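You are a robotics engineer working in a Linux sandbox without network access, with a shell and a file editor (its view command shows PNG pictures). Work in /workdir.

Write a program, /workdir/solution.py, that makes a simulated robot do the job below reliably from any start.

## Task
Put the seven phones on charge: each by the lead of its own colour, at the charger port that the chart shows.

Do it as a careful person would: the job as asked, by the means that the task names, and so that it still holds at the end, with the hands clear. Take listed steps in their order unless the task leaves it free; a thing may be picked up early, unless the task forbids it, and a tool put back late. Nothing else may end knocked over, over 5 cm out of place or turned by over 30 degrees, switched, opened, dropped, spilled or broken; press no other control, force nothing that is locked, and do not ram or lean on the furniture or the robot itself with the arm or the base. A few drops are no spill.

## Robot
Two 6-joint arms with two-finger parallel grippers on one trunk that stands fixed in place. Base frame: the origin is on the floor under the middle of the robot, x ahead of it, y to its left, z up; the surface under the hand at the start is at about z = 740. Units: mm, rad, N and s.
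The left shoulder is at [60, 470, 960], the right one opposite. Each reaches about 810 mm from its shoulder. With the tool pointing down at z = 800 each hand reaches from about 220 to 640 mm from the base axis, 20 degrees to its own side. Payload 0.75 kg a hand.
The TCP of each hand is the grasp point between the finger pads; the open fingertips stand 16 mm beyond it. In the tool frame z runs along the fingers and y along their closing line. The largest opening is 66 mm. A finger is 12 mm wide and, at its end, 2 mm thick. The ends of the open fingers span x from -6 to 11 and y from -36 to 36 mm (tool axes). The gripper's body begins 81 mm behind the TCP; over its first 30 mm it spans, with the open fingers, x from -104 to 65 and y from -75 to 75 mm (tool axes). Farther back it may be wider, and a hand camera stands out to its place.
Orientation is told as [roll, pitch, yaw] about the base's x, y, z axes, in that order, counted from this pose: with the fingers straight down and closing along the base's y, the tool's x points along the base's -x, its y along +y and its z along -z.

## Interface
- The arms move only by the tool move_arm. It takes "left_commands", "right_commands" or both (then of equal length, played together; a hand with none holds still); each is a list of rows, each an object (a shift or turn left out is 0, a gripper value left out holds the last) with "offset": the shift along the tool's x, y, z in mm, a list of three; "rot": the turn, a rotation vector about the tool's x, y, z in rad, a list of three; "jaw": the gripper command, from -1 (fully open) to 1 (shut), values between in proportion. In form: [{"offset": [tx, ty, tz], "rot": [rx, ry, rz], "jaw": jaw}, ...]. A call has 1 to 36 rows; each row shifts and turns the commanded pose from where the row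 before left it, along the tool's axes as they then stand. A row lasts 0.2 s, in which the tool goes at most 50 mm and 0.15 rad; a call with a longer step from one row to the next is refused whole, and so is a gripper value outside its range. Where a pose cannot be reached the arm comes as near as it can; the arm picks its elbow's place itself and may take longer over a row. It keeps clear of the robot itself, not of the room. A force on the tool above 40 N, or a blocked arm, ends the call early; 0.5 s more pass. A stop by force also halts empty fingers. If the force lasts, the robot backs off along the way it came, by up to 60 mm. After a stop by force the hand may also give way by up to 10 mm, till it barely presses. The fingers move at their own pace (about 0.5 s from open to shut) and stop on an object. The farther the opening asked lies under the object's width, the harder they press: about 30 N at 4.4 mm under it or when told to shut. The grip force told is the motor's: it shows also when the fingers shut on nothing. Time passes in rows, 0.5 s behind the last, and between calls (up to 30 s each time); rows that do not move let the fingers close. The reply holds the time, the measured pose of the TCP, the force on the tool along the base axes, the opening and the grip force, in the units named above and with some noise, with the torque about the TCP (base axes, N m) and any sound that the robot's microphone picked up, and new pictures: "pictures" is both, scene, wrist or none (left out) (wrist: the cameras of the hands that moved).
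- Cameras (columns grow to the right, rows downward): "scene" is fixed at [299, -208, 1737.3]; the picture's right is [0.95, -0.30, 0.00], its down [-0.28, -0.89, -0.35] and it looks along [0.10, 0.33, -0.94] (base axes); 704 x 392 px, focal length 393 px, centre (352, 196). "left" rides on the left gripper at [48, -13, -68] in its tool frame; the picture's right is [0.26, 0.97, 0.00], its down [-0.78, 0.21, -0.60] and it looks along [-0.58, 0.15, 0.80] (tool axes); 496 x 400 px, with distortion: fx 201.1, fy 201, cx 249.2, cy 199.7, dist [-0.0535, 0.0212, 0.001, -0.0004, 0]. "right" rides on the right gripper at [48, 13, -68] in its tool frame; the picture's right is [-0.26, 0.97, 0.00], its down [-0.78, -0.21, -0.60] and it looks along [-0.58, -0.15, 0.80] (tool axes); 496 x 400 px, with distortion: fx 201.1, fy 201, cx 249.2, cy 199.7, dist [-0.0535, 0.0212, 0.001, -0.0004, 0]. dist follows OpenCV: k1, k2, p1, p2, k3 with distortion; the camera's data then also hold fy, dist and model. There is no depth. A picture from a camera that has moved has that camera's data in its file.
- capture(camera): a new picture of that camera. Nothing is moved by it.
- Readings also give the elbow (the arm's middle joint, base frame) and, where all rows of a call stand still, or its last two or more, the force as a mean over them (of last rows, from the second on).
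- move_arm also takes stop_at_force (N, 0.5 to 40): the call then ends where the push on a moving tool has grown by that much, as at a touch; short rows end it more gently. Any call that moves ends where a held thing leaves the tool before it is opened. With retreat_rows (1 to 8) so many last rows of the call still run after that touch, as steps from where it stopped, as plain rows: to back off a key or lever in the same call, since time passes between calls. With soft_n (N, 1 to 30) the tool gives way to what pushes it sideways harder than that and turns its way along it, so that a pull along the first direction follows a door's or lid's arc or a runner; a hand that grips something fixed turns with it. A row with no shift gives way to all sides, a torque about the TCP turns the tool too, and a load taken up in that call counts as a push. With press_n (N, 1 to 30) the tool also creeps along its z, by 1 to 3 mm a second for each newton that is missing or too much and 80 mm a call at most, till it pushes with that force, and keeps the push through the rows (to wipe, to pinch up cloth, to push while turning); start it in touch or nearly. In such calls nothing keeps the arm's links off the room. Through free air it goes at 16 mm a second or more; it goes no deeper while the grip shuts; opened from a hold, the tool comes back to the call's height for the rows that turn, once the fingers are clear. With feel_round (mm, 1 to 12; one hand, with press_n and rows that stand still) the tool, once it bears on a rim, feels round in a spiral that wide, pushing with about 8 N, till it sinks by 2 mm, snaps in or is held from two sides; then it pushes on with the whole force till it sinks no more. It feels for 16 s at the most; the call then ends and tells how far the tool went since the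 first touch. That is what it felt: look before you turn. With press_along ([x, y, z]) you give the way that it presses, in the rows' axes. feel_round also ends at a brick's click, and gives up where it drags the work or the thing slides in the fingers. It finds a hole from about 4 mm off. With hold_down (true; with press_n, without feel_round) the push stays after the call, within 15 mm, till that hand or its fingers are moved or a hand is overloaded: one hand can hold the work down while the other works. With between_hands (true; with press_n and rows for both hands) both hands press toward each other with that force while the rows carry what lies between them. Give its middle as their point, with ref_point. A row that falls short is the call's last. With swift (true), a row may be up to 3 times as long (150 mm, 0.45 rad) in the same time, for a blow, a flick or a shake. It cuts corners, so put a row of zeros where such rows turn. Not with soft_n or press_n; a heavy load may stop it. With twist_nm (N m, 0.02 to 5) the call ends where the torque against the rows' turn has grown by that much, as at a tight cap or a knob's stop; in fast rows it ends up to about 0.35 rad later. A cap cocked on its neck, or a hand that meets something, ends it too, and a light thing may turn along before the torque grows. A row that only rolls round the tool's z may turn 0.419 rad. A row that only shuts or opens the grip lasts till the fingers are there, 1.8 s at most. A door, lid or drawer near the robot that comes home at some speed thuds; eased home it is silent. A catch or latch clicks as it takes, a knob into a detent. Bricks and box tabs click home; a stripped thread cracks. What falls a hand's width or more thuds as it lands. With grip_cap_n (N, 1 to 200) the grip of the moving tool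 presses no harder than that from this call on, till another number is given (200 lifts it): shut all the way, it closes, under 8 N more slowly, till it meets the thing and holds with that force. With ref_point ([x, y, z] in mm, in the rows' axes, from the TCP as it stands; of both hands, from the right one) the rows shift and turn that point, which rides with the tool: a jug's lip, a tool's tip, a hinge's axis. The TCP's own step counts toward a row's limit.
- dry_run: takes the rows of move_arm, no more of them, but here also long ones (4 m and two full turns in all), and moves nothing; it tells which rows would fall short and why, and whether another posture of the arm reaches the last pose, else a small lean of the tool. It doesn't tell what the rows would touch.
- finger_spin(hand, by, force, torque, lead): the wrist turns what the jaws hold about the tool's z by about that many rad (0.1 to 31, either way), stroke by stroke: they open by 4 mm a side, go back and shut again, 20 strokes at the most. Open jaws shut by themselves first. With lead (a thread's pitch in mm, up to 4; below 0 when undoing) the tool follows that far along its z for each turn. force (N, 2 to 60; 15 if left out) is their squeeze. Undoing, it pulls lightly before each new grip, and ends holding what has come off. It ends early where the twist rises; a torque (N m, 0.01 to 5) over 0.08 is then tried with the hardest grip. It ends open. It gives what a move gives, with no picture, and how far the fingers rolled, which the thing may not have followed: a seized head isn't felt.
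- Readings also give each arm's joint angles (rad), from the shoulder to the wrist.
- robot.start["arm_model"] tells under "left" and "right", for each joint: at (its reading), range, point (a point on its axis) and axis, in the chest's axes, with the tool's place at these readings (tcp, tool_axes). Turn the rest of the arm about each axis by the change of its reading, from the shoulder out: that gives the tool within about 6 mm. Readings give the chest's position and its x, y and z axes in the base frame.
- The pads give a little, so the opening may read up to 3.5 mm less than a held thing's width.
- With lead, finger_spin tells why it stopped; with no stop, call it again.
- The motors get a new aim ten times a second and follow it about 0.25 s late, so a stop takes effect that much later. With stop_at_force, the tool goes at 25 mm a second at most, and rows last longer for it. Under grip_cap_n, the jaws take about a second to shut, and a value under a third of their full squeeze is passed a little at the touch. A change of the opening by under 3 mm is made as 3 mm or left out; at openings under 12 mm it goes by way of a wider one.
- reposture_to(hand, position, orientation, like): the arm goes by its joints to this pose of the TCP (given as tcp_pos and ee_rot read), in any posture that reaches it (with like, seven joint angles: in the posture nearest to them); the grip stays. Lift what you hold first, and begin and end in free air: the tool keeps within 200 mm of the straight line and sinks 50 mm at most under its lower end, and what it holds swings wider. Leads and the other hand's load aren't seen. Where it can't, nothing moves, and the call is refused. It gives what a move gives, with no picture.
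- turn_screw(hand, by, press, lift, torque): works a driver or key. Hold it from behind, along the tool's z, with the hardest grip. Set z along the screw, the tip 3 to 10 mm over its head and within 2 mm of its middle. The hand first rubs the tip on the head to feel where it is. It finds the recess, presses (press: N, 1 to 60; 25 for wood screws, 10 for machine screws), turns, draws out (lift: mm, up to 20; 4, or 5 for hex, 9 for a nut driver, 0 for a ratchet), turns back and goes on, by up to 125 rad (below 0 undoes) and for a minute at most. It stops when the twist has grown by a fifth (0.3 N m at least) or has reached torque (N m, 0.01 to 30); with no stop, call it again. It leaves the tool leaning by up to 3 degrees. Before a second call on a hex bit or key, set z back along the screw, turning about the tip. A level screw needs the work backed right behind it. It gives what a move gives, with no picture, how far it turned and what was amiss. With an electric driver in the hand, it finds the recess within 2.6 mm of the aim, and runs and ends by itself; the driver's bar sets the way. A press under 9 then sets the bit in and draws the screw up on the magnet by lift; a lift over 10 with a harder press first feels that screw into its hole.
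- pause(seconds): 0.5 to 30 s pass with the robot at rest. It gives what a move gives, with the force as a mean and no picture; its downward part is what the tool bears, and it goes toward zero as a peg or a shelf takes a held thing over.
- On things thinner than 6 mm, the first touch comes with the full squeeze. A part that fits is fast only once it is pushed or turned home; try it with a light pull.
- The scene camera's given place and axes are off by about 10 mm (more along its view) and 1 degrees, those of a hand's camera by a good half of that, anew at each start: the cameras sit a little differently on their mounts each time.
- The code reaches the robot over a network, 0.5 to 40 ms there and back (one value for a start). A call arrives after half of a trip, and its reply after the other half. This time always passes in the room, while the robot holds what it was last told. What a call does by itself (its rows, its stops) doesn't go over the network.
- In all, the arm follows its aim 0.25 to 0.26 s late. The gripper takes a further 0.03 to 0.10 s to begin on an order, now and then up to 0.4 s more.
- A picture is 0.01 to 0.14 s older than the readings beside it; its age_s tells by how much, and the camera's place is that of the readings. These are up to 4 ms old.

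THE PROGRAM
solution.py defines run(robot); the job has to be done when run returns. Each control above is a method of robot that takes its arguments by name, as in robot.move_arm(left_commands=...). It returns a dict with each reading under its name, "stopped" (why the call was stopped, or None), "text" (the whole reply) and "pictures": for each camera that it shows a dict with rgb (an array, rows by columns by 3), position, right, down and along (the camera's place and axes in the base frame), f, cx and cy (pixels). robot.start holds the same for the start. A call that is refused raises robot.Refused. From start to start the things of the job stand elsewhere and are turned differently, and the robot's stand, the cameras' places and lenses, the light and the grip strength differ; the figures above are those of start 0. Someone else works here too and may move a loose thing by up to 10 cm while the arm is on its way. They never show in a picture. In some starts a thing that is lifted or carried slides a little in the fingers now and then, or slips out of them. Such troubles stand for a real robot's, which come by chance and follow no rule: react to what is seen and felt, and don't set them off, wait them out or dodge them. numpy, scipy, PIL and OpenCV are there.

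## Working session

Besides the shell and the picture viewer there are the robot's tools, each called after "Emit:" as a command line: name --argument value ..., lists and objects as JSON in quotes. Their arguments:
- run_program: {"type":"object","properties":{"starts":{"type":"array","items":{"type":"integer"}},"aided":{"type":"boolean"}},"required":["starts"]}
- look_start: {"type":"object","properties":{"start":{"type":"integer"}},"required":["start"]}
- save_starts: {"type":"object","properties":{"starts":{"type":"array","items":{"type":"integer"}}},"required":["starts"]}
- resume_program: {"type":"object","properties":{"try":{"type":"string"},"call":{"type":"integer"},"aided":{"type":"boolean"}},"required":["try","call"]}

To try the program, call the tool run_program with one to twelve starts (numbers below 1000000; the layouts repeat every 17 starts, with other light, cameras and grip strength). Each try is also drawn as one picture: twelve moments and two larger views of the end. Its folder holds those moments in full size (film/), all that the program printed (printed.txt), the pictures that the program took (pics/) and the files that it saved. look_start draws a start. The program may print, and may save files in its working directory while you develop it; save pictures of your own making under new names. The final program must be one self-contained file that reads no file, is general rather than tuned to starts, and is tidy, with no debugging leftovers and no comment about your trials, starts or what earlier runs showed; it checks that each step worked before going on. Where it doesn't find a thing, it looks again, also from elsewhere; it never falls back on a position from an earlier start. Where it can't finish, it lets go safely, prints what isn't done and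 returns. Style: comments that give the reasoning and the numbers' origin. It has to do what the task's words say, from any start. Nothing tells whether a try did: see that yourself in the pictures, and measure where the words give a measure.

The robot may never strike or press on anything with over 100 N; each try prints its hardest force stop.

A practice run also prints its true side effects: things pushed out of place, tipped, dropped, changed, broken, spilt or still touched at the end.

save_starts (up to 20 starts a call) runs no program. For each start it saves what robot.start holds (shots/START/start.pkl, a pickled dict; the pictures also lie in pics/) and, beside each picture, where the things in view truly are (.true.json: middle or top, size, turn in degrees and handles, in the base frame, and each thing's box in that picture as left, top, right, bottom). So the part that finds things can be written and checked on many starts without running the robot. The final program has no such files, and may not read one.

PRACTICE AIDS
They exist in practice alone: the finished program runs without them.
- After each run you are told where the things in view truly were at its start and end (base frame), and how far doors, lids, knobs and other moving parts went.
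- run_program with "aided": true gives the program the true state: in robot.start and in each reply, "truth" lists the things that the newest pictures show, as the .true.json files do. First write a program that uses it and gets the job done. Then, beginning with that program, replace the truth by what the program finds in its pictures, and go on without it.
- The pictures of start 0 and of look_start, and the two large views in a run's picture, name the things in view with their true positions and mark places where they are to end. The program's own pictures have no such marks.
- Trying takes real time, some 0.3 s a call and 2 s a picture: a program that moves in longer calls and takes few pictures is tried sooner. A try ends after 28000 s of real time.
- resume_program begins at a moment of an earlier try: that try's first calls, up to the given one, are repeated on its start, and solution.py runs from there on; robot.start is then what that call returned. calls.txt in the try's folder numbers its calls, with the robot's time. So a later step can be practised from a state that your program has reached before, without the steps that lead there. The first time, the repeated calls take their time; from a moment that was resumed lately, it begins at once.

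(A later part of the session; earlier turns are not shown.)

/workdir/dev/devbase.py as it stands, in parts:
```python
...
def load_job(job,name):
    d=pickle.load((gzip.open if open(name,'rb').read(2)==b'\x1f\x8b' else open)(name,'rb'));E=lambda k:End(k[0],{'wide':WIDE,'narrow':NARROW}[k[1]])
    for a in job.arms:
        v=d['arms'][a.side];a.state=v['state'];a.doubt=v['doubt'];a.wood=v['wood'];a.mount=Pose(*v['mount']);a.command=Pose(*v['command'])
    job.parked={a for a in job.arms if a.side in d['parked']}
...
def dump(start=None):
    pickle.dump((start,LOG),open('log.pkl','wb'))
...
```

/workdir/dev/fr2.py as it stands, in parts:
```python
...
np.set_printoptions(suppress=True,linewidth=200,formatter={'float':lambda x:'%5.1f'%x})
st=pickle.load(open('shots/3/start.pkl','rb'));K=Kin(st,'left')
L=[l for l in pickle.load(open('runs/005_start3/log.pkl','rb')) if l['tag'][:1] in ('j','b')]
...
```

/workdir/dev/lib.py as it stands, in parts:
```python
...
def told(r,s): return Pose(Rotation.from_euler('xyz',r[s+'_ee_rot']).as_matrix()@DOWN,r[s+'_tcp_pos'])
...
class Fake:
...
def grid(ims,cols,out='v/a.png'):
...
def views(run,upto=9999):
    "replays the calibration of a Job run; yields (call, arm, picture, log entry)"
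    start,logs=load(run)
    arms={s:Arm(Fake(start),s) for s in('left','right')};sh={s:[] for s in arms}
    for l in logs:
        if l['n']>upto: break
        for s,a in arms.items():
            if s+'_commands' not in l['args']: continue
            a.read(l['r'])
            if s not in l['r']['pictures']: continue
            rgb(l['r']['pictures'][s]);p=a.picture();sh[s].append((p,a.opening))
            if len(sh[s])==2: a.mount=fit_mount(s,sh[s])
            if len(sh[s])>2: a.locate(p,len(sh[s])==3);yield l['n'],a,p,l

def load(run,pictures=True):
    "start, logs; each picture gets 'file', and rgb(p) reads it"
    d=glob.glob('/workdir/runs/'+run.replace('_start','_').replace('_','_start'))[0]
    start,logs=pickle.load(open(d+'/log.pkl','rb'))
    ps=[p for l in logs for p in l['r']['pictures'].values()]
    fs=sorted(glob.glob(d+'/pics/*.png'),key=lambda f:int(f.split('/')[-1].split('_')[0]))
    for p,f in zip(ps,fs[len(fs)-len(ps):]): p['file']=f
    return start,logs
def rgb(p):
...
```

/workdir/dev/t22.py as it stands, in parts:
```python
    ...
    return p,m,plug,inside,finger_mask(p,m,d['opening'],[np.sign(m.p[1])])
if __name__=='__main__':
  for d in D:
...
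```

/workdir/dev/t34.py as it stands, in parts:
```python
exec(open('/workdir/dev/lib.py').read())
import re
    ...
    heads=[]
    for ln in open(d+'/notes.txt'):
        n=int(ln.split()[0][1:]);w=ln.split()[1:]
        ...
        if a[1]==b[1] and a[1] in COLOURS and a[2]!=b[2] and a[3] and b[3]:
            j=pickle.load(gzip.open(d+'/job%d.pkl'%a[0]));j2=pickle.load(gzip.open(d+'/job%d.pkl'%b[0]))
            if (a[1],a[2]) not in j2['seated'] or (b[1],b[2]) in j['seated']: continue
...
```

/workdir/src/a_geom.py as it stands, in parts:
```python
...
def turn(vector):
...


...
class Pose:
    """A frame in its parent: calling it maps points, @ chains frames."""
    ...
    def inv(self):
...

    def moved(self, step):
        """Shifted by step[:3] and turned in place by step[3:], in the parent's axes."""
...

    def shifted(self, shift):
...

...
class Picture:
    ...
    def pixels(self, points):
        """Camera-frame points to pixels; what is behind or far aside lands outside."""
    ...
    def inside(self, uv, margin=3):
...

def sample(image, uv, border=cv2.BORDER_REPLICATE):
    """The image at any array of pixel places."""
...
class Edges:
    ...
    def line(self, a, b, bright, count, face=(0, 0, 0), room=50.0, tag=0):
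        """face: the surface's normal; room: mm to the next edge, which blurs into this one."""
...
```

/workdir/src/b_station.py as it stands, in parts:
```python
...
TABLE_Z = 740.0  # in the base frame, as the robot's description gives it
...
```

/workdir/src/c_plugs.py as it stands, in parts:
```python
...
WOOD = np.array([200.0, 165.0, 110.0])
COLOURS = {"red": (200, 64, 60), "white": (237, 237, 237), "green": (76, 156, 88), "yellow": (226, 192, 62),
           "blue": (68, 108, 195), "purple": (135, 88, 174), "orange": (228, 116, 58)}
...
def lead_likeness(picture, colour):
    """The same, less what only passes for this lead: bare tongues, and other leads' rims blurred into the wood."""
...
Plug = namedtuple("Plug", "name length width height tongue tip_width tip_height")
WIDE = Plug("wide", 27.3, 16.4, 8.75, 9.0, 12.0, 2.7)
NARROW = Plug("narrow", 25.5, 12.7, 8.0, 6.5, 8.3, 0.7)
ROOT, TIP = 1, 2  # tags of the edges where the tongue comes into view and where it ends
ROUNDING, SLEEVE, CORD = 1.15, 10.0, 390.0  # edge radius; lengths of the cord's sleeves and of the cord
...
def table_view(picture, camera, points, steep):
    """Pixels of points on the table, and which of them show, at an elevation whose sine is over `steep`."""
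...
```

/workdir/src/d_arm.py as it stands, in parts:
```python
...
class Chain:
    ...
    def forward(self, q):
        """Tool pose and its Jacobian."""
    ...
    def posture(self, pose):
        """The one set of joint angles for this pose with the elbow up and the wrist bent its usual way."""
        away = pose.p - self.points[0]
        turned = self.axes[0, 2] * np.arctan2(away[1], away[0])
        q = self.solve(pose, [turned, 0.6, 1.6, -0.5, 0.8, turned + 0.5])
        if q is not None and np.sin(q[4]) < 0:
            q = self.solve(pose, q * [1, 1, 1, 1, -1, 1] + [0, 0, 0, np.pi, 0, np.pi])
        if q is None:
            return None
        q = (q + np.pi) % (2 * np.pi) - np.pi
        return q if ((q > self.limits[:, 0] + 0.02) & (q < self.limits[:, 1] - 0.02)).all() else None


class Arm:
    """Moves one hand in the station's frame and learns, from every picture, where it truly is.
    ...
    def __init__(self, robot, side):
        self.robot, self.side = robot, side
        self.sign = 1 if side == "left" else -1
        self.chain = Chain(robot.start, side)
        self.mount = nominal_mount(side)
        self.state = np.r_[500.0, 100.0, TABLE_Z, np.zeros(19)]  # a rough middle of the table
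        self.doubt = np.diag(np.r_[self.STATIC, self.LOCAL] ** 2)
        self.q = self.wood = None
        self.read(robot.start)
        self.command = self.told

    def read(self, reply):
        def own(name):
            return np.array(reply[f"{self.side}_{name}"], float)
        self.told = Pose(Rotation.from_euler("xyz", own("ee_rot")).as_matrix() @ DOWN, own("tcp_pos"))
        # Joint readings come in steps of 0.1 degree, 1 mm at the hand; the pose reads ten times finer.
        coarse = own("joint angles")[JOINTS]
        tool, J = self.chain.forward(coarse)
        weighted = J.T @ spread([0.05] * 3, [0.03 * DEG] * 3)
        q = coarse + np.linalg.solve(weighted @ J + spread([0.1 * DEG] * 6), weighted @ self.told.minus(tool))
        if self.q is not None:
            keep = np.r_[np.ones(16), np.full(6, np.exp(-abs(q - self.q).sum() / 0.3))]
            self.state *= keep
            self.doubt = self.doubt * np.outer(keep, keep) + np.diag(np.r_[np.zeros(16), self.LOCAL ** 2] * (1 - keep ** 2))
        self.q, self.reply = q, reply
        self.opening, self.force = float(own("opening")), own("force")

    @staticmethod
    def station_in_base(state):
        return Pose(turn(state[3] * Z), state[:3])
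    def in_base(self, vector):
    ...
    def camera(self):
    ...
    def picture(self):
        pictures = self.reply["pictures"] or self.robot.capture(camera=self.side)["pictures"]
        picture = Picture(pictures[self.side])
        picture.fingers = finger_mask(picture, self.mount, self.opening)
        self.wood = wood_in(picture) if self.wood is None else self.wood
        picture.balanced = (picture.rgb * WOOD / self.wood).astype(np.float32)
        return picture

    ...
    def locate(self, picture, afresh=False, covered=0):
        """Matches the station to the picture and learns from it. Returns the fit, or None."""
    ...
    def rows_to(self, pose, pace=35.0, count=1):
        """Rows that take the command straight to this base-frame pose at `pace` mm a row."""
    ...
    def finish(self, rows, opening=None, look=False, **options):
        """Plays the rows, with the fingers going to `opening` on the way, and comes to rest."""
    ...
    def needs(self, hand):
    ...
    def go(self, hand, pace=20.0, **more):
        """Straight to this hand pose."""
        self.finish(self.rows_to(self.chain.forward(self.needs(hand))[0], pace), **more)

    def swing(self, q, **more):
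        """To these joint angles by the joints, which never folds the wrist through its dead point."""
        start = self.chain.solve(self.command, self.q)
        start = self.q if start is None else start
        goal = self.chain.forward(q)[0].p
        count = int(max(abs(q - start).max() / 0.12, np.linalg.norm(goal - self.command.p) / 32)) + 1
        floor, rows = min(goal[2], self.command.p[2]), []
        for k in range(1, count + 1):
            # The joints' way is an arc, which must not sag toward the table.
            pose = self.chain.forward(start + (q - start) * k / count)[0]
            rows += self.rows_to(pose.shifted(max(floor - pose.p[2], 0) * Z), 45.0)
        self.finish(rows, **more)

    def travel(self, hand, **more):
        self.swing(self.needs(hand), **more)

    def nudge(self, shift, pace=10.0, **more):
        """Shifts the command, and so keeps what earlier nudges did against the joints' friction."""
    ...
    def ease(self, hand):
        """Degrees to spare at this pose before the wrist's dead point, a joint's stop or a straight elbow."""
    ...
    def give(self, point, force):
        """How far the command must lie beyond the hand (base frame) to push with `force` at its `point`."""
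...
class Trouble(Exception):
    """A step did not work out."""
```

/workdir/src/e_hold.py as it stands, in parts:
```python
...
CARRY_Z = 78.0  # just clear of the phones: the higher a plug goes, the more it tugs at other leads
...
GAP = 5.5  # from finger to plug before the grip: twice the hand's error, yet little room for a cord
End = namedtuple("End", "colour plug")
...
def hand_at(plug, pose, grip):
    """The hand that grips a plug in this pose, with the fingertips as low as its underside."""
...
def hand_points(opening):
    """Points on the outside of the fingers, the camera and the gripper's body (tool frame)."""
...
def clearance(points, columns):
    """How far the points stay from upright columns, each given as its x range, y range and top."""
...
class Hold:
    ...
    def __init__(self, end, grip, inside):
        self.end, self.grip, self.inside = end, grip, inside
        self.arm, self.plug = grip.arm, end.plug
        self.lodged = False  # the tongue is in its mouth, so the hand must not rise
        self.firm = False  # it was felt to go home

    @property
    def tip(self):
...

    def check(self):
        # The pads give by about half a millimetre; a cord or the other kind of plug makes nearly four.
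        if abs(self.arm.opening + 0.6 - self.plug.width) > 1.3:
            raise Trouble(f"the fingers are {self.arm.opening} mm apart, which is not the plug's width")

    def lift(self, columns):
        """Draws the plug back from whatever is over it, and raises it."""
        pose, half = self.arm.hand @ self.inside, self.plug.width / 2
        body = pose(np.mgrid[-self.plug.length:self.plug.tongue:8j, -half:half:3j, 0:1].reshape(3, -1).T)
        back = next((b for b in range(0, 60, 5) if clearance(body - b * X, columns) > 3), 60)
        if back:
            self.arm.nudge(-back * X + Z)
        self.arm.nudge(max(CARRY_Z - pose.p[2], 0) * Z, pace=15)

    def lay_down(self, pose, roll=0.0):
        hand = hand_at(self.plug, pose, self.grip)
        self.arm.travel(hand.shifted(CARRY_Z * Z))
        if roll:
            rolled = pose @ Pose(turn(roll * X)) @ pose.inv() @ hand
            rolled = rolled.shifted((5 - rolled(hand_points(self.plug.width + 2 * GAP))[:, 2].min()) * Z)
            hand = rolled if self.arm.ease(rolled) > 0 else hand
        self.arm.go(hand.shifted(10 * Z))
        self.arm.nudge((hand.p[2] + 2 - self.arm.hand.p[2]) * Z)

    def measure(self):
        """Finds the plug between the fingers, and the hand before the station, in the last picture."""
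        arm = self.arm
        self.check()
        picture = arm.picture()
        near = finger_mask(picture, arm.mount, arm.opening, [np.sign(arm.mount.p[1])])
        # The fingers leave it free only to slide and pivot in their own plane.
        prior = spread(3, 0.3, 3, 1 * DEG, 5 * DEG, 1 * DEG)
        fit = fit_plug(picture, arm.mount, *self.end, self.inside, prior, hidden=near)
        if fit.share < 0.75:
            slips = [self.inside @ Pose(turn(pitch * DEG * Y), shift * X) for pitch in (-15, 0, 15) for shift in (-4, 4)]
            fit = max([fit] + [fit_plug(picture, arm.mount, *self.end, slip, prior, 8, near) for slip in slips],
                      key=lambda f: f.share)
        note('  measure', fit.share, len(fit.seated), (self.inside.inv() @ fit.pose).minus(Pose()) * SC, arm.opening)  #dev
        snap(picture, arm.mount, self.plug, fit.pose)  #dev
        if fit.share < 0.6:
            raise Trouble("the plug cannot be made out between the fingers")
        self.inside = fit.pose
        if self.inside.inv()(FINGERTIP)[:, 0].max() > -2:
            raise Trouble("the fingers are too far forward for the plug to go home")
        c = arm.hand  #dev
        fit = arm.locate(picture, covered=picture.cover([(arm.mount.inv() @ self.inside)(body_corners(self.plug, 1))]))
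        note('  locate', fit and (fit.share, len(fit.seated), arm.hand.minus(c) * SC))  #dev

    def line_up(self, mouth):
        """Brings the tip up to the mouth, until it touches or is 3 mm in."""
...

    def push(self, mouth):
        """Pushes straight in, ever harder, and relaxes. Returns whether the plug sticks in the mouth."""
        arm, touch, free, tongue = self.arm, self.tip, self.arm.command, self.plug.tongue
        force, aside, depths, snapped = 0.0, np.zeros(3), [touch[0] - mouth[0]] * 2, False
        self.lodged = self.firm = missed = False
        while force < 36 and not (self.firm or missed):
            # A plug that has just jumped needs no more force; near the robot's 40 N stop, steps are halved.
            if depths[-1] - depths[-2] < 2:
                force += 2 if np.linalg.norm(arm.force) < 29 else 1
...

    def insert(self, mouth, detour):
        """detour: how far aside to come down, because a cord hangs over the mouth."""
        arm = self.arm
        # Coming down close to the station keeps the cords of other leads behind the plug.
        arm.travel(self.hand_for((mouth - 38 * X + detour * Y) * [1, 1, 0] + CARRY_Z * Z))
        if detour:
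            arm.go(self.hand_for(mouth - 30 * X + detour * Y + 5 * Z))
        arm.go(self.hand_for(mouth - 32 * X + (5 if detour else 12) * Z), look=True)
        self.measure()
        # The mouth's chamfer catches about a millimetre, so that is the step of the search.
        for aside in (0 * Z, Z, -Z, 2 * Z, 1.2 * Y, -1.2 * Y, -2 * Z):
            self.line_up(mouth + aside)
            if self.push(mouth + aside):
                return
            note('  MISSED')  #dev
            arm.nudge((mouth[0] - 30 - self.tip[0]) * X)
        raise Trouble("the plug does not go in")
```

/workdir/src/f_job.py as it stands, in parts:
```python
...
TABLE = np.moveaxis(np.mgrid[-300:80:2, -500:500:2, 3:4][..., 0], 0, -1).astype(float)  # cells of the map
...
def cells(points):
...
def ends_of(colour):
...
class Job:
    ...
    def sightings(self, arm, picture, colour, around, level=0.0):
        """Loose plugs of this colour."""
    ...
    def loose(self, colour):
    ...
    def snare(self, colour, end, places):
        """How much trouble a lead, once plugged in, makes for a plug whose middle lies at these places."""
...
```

```bash
cd /workdir
cat > dev/t40.py <<'E'
# dataset of first 'find' views before every pick: dev/ds_RUN.pkl
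exec(open('/workdir/dev/lib.py').read())
import re
def note(*a): pass
def snap(*a): pass
for run in sys.argv[1:]:
    start,logs=load(run);d=glob.glob('/workdir/runs/'+run.replace('_','_start'))[0]
    L=[l.split() for l in open(d+'/notes.txt')];out=[]
    heads=[i for i,l in enumerate(L) if len(l)>1 and l[1]=='=====']
    for h,h2 in zip(heads,heads[1:]+[len(L)]):
        l=L[h]
        if l[2] in('survey','tug'): continue
        room=l[2]=='room';c,k=l[2+room:4+room];n0=int(l[0][1:]);n1=int(L[h2][0][1:]) if h2<len(L) else len(logs)
        seg=L[h:h2];finds=[int(x[0][1:]) for x in seg if x[1]=='find']
        if not finds or not any(x[1]=='aim' for x in seg): continue
        job=Job(Fake(start));load_job(job,d+'/job%d.pkl'%n0);end=End(c,WIDE if k=='wide' else NARROW)
        n=finds[-1];lg=logs[n-1];side=list(lg['r']['pictures'])[0];arm=job.arms[side=='right'];arm.q=None;arm.read(lg['r']);rgb(lg['r']['pictures'][side]);p=arm.picture();arm.locate(p)
        a=[x for x in seg if x[1]=='aim'];txt=' '.join(a[-1]);pos=np.array(re.findall(r'\[([^\]]*)\]',txt)[-1].split(),float)
        ss=[s for s in job.sightings(arm,p,c,pos*[1,1,0]) if np.linalg.norm(s.pose.p-pos)<15]
        lg['r']['pictures'][side].pop('rgb')
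        if not ss: print(run,n,'no sighting');continue
        sh=[x[2] for x in seg if x[1]=='shut'];tr=[' '.join(x[2:]) for x in seg if x[1]=='TROUBLE']
        snd=[(q['n'],q['r']['heard']) for q in logs[n0:n1] if q['r'].get('heard')]
        out.append(dict(run=run,n=n,c=c,k=k,room=room,pose=(ss[0].pose.R,ss[0].pose.p),cam=(arm.camera.R,arm.camera.p),data=lg['r']['pictures'][side],fingers=np.packbits(p.fingers),wood=arm.wood,shut=sh,trouble=tr,snd=snd,seated=[(e.colour,e.plug.name) for e in job.seated]))
    pickle.dump(out,open('/workdir/dev/ds_%s.pkl'%run,'wb'));print(run,len(out))
E
(python dev/t40.py 021_0 021_1 021_2 021_4 021_5 021_6 > /tmp/a.txt 2>&1 &); python dev/t40.py 021_7 021_9 021_10 021_11 021_12 021_13; sleep 20; cat /tmp/a.txt
```

```text
021_7 15
021_9 384 no sighting
021_9 18
021_10 19
021_11 18
021_12 466 no sighting
021_12 24
021_13 209 no sighting
021_13 20
021_0 15
021_1 179 no sighting
021_1 23
021_2 785 no sighting
021_2 26
021_4 29
021_5 77 no sighting
021_5 107 no sighting
021_5 19
021_6 19
```

```bash
cd /workdir; cat > dev/t41.py <<'E'
exec(open('/workdir/dev/lib.py').read())
def items():
    for f in sorted(glob.glob('/workdir/dev/ds_*.pkl')):
        for d in pickle.load(open(f,'rb')):
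            data=dict(d['data']);rgb(data);p=Picture(data);p.fingers=np.unpackbits(d['fingers']).reshape(p.value.shape);p.balanced=(p.rgb*WOOD/d['wood']).astype(np.float32)
            yield d,p,Pose(*d['cam']),Pose(*d['pose']),End(d['c'],WIDE if d['k']=='wide' else NARROW)
if __name__=='__main__':
  rows=[]
  for d,p,cam,pose,end in items():
    plug=end.plug
    uv,shown=table_view(p,cam,TABLE,0.6)
    leads={c:((sample(lead_likeness(p,c),uv)>0)&shown).astype(np.float32) for c in COLOURS}
    flat=Pose(turn(pose.heading*Z),pose.p)
    x,y,_=np.moveaxis(flat.inv()(TABLE),-1,0);y=abs(y)
    own=(x>-plug.length-4)&(x<plug.tongue+3)&(y<plug.width/2+3.5)|(x<0)&(y<4.5+0.3*np.maximum(-x-plug.length-SLEEVE,0))
    F=np.max([v*(~own if c==end.colour else 1) for c,v in leads.items()],0)
    zone=(x>-40)&(x<0)&(y<plug.width/2+GAP+4)
    area=4*F[zone].sum()
    g=np.stack(np.meshgrid(np.arange(25,-75,-.6),np.arange(40,-40,-.6),[0],indexing='ij'),-1)[:,:,0];P=flat(g)
    im=sample(p.balanced,p.pixels(cam.inv()(P)))[:,:,::-1].clip(0,255).astype(np.uint8).copy()
    m=(sample(F,cells(P))>.5).astype(np.uint8);cs,_=cv2.findContours(m,cv2.RETR_LIST,cv2.CHAIN_APPROX_NONE);cv2.drawContours(im,cs,-1,(0,0,0),1)
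    bad=any(s[1]=='pop' for s in d['snd']) or d['trouble']
    cv2.putText(im,'%s:%d'%(d['run'][4:],d['n']),(2,12),0,.42,(255,255,255),1);cv2.putText(im,'%d %s'%(area,','.join(d['shut'])[:4]),(2,160),0,.5,(0,0,255) if bad else (255,255,255),2)
    if any(s[1]=='pop' for s in d['snd']): cv2.putText(im,'POP',(90,12),0,.5,(0,0,255),2)
    rows.append((area,bool(bad),im,d['run'],d['n'],d['trouble'],np.linalg.norm((cam.p-pose.p)[:2])/cam.p[2]))
  rows.sort(key=lambda r:-r[0]);print(len(rows),sum(r[0]>12 for r in rows),sum(r[1] for r in rows if r[0]>12),sum(r[1] for r in rows if r[0]<=12))
  sel=[r for r in rows if r[0]>4 or r[1]];grid([r[2] for r in sel][:96],12)
  print(np.percentile([r[6] for r in rows],[10,50,90]))
E
python dev/t41.py
```

```text
245 63 30 20
[0.06 0.19 0.66]
```

View /workdir/v/a.png

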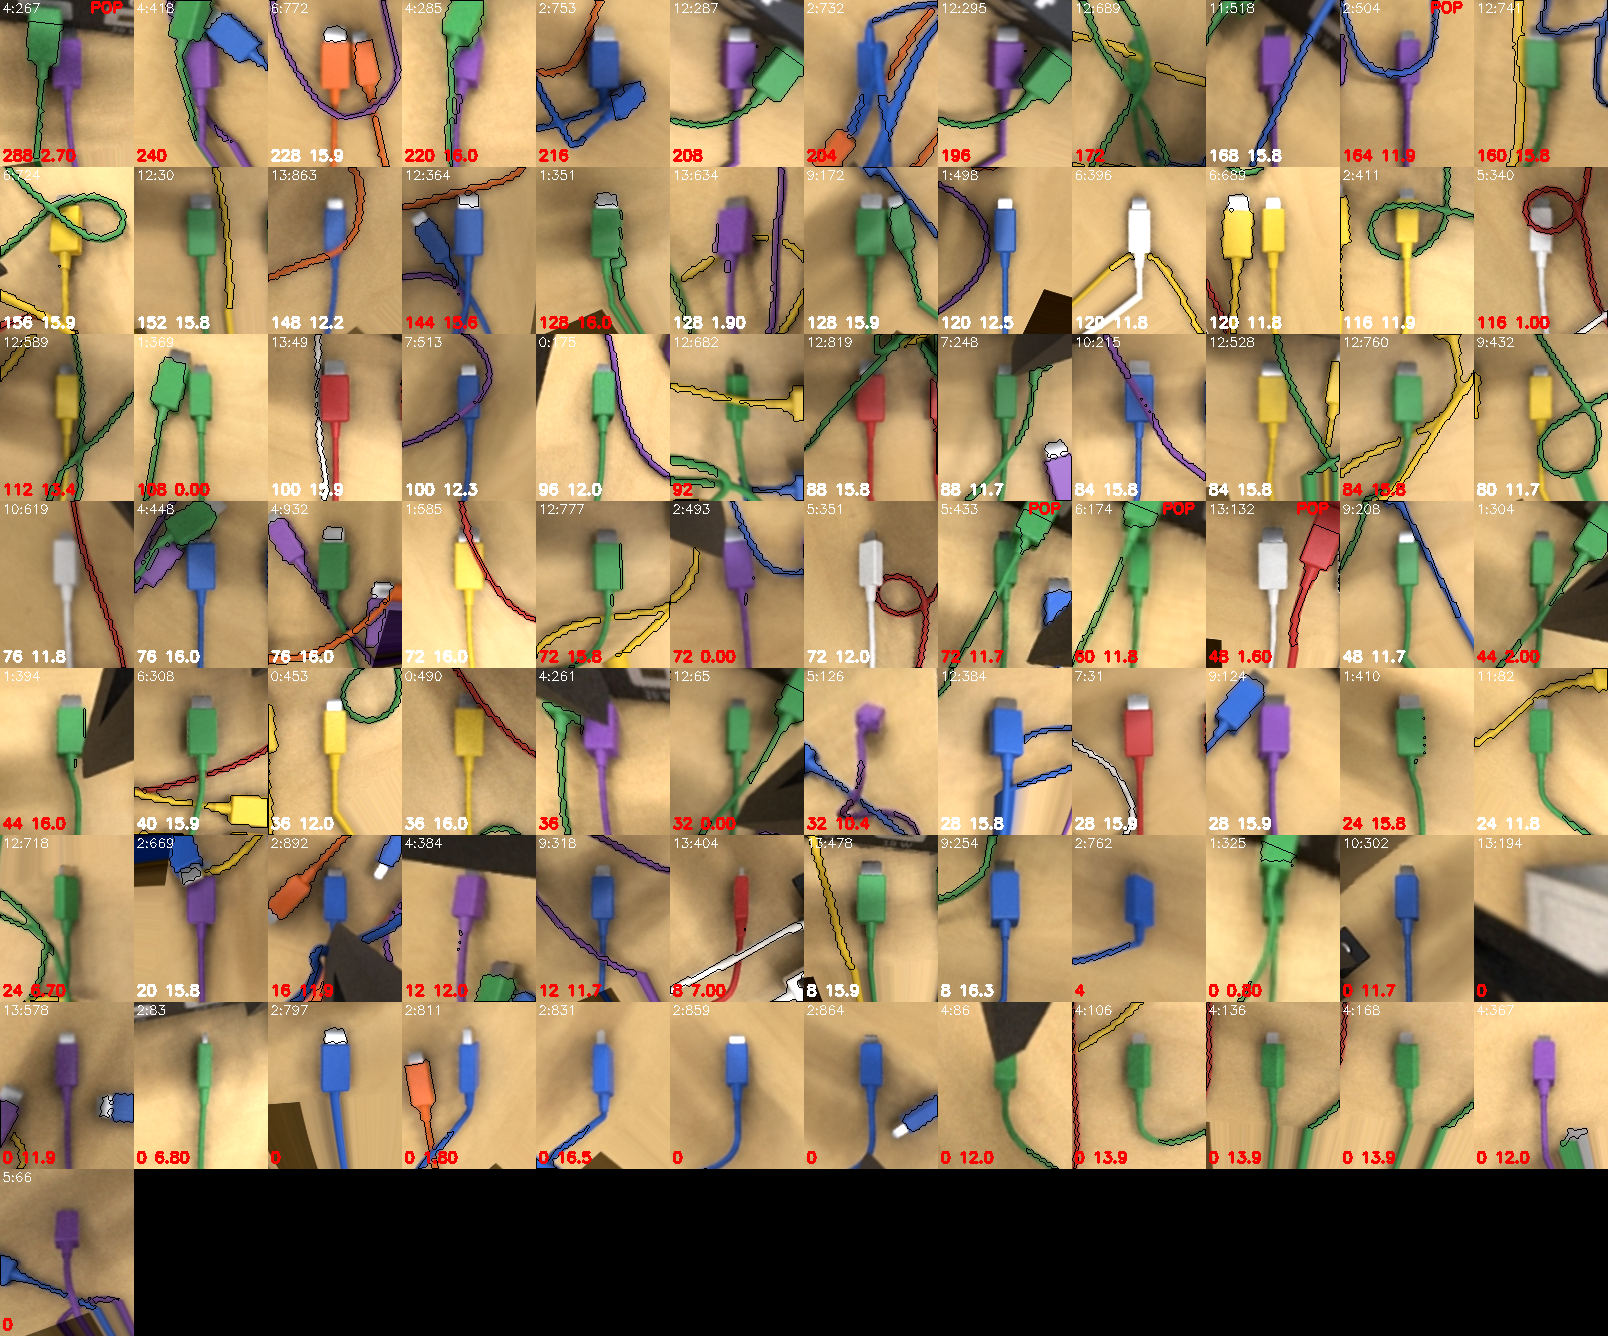

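```bash
cd /workdir; cat > dev/t42.py <<'E'
# footprints of plugged leads at the first survey after seating, against the snare model
exec(open('/workdir/dev/lib.py').read())
ims={c:np.zeros(TABLE.shape,np.float32)+40 for c in COLOURS};J={}
pal=[(255,80,80),(80,255,80),(80,80,255),(255,255,80),(255,80,255),(80,255,255),(255,255,255),(255,160,60),(160,60,255),(60,160,255),(160,255,160),(200,200,120)]
start=pickle.load(open('shots/3/start.pkl','rb'))
for k,d in enumerate(sorted(glob.glob('runs/%s_start*'%sys.argv[1]))):
    L=[l.split() for l in open(d+'/notes.txt')];heads=[l for l in L if len(l)>2 and l[1]=='====='];done=set()
    for a,b in zip(heads,heads[1:]):
        if a[2]!='survey': continue
        job=Job(Fake(start));load_job(job,d+'/job%s.pkl'%b[0][1:])
        for c in COLOURS:
            if c not in done and not job.loose(c):
                done.add(c);ims[c][job.leads[c]>.5]=pal[k%12];J[c]=job
out=[]
for c in COLOURS:
    im=cv2.resize(ims[c][::-1,::-1].astype(np.uint8),None,fx=2,fy=2,interpolation=0)
    job=J[c];other=End('red' if c!='red' else 'white',WIDE)
    for e in ends_of(c): job.seen[e]=Pose(p=[0,10*(e.plug is WIDE),0])
    s=job.snare(c,other,TABLE);m=cv2.resize((s>.5).astype(np.uint8)[::-1,::-1],None,fx=2,fy=2,interpolation=0)
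    cv2.drawContours(im,cv2.findContours(m,cv2.RETR_LIST,cv2.CHAIN_APPROX_NONE)[0],-1,(200,200,200),1)
    for y in range(-300,301,100): cv2.putText(im,str(y),(500-y-12,330),0,.4,(255,255,255),1);cv2.line(im,(500-y,0),(500-y,315),(70,70,70),1)
    for x in (0,-100,-200): cv2.line(im,(0,80-x),(999,80-x),(70,70,70),1)
    cv2.putText(im,c,(140,300),0,.8,(255,255,255),1);out.append(im[:340,130:870])
grid(out,2)
E
python dev/t42.py 021
```

```text
(no output)
```

View /workdir/v/a.png

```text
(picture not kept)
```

```bash
cd /workdir
python - <<'E'
import re
def sub(path,a,b,n=1):
    s=open(path).read();assert s.count(a)>=1,(path,a);open(path,'w').write(s.replace(a,b) if n==0 else s.replace(a,b,n))
p='src/d_arm.py'
sub(p,'''        self.q = self.wood = None
''','''        self.q = self.wood = None
        self.snaps = self.pops = 0  # plugs heard to latch and to come out while this arm moved
''')
sub(p,'''        self.opening, self.force = float(own("opening")), own("force")
''','''        self.opening, self.force = float(own("opening")), own("force")
        self.snaps += (reply.get("heard") or "").count("snap")
        self.pops += (reply.get("heard") or "").count("pop")
''')
sub(p,'''        pictures = self.reply["pictures"] or self.robot.capture(camera=self.side)["pictures"]
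        picture = Picture(pictures[self.side])
''','''        picture = Picture(self.reply["pictures"][self.side])
''')
sub(p,'''        self.finish(self.rows_to(self.chain.forward(self.needs(hand))[0], pace), **more)
''','''        self.finish(self.rows_to(self.chain.forward(self.needs(hand))[0], pace), **more)
        self.check_arrival()

    def check_arrival(self):
        # Near its own body the robot stops short without saying so, and takes further rows from there.
        if np.linalg.norm(self.command.p - self.told.p) > 35:
            self.command = self.told
            raise Trouble(f"the {self.side} hand stopped short")
''')
sub(p,'''        self.finish(rows, **more)

    def travel''','''        self.finish(rows, **more)
        self.check_arrival()

    def travel''')
sub(p,'''        if q is None:
            return -np.inf
        stops''','''        if q is None:
            return -np.inf
        # Dry runs tell that the robot's stand stops a low hand where its camera comes to x = 200.
        tool = self.chain.forward(q)[0]
        if tool(self.mount.p)[0] < 215 and tool.p[2] < TABLE_Z + 85:
            return -np.inf
        stops''')
p='src/c_plugs.py'
sub(p,'''ROOT, TIP = 1, 2''','''BARE = Plug("bare", 0.0, 4.0, 4.0, 0.0, 0.0, 0.0)  # a spot on the cord, for taking hold there
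ROOT, TIP = 1, 2''')

p='src/e_hold.py'
s=open(p).read()
s=s.replace('''        self.lodged = False  # the tongue is in its mouth, so the hand must not rise
        self.firm = False  # it was felt to go home

''','''        self.snaps = self.arm.snaps

    @property
    def home(self):
        """A plug snaps audibly as it latches; neither its depth nor the force tells that as surely."""
        return self.arm.snaps > self.snaps

    @property
    def lie(self):
        """How the plug lies between the fingers, by their opening; None if that fits no side of it."""
        # The pads give by about half a millimetre. Corner to corner a plug is 2 mm wider than flat;
        # a cord caught beside it, or the other kind of plug, makes a difference of nearly four.
        width = self.arm.opening + 0.6
        if -1.3 < width - self.plug.width < 2.6:
            return "flat" if width < self.plug.width + 1.1 else "on edge"
        return "on its side" if abs(width + 0.5 - self.plug.height) < 1 else None

''')
a=s.index('    def check(self):');b=s.index('    def measure(self):')
s=s[:a]+'''    def check(self):
        if self.lie != "flat":
            raise Trouble(f"the fingers are {self.arm.opening} mm apart, which is not the plug's width")

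    def lift(self, columns, height=CARRY_Z):
        """Draws the plug back from whatever is over it, and raises it."""
        pose, half = self.arm.hand @ self.inside, self.plug.width / 2
        body = pose(np.mgrid[-self.plug.length:self.plug.tongue:8j, -half:half:3j, 0:1].reshape(3, -1).T)
        back = next((b for b in range(0, 60, 5) if clearance(body - b * X, columns) > 3), 60)
        if back:
            self.arm.nudge(-back * X + Z)
        self.arm.nudge(max(height - pose.p[2], 0) * Z, pace=15)

    def lay_down(self, pose, height, roll):
        hand = hand_at(self.plug, pose, self.grip)
        self.arm.travel(hand.shifted(height * Z))
        if roll:
            rolled = pose @ Pose(turn(roll * X)) @ pose.inv() @ hand
            rolled = rolled.shifted((5 - rolled(hand_points(self.plug.width + 2 * GAP))[:, 2].min()) * Z)
            hand = rolled if self.arm.ease(rolled) > 0 else hand
        self.arm.go(hand.shifted(10 * Z))
        self.arm.nudge((hand.p[2] + 2 - self.arm.hand.p[2]) * Z)

'''+s[b:]
a=s.index('    def push(self, mouth):');b=s.index('    def insert(self')
s=s[:a]+'''    def push(self, mouth, jab):
        """Pushes straight in, ever harder, until the plug latches or is seen to miss; then relaxes."""
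        arm, touch, free, tongue = self.arm, self.tip, self.arm.command, self.plug.tongue
        force, aside, missed = 0.0, np.zeros(3), False
        while force < 38 and not (self.home or missed):
            # Friction can bring the reading to the robot's 40 N stop before the push is enough.
            # That stop acts a quarter second late, so one larger step still takes effect.
            force += 2 if np.linalg.norm(arm.force) < 33 else jab
            # Pivoting between the pads, the plug would buckle sideways unless the hand is held to its line.
            aside = 0.8 * aside + 0.6 * (touch - self.tip) * [0, 1, 1]
            pushing = free.shifted(arm.in_base(aside + (self.tip - touch) * X))
            try:
                arm.finish(arm.rows_to(pushing.moved(arm.give(self.inside(tongue * X), force * X)), 20, 1))
            except Trouble:
                missed = True
            note('  push', force, self.tip - mouth, arm.force, self.home, missed)  #dev
            depth = self.tip[0] - mouth[0]
            missed |= abs(self.tip - touch)[1:].max() > 3 or depth > tongue + 4.5 or force >= 18 and depth < 0.5
        arm.finish(arm.rows_to(free.shifted(arm.in_base((self.tip - touch - 2) * X)), 10))
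        note('  relaxed', self.tip - mouth, arm.force, self.home)  #dev

'''+s[b:]
s=s.replace('''        for aside in (0 * Z, Z, -Z, 2 * Z, 1.2 * Y, -1.2 * Y, -2 * Z):
            self.line_up(mouth + aside)
            if self.push(mouth + aside):
                return
''','''        for k, aside in enumerate((0 * Z, Z, -Z, 2 * Z, 1.2 * Y, -1.2 * Y, -2 * Z)):
            self.line_up(mouth + aside)
            self.push(mouth + aside, min(8 + 4 * k, 16))
            if self.home:
                return
''')
open(p,'w').write(s)
E
grep -n "TABLE_Z" src/*.py | head; grep -n "arm.picture()\|look=True" src/f_job.py src/e_hold.py | head -40
```

```text
src/b_station.py:8:TABLE_Z = 740.0  # in the base frame, as the robot's description gives it
src/b_station.py:131:    uv = picture.pixels(camera.inv()(np.stack([x, y, np.full_like(x, TABLE_Z + CHARGER_TOP)], -1)))
src/b_station.py:157:        guess = Pose(camera.R, middles[pair[0]] + ray * (camera.p[2] - TABLE_Z - CHARGER_TOP) / min(ray[2], -0.1))
src/d_arm.py:76:        self.state = np.r_[500.0, 100.0, TABLE_Z, np.zeros(19)]  # a rough middle of the table
src/d_arm.py:265:        if tool(self.mount.p)[0] < 215 and tool.p[2] < TABLE_Z + 85:
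src/f_job.py:64:            arm.swing(arm.chain.posture(aim([x + dx, y + dy, 850 + dz], -20 * DEG)), opening=66, look=True)
src/f_job.py:65:            shots = [(arm.picture(), arm.opening)]
src/f_job.py:66:            arm.grip(34, look=True)
src/f_job.py:67:            mount = fit_mount(arm.side, shots + [(arm.picture(), arm.opening)])
src/f_job.py:77:            arm.swing(arm.chain.posture(aim([x, y + dy * arm.sign, z], lean * DEG)), opening=66, look=True)
src/f_job.py:78:            picture = arm.picture()
src/f_job.py:90:            self.use(arm).travel(hand, opening=66, look=True)
src/f_job.py:91:            picture = arm.picture()
src/f_job.py:133:        self.use(arm).travel(hand, opening=66, look=True)
src/f_job.py:134:        picture = arm.picture()
src/f_job.py:290:            arm.go(hand.shifted(height * Z), look=True)
src/f_job.py:291:            picture = arm.picture()
src/e_hold.py:99:        picture = arm.picture()
src/e_hold.py:122:        arm.go(self.hand_for(mouth - 19 * X), pace=10, look=True)
src/e_hold.py:165:        arm.go(self.hand_for(mouth - 32 * X + (5 if detour else 12) * Z), look=True)
```

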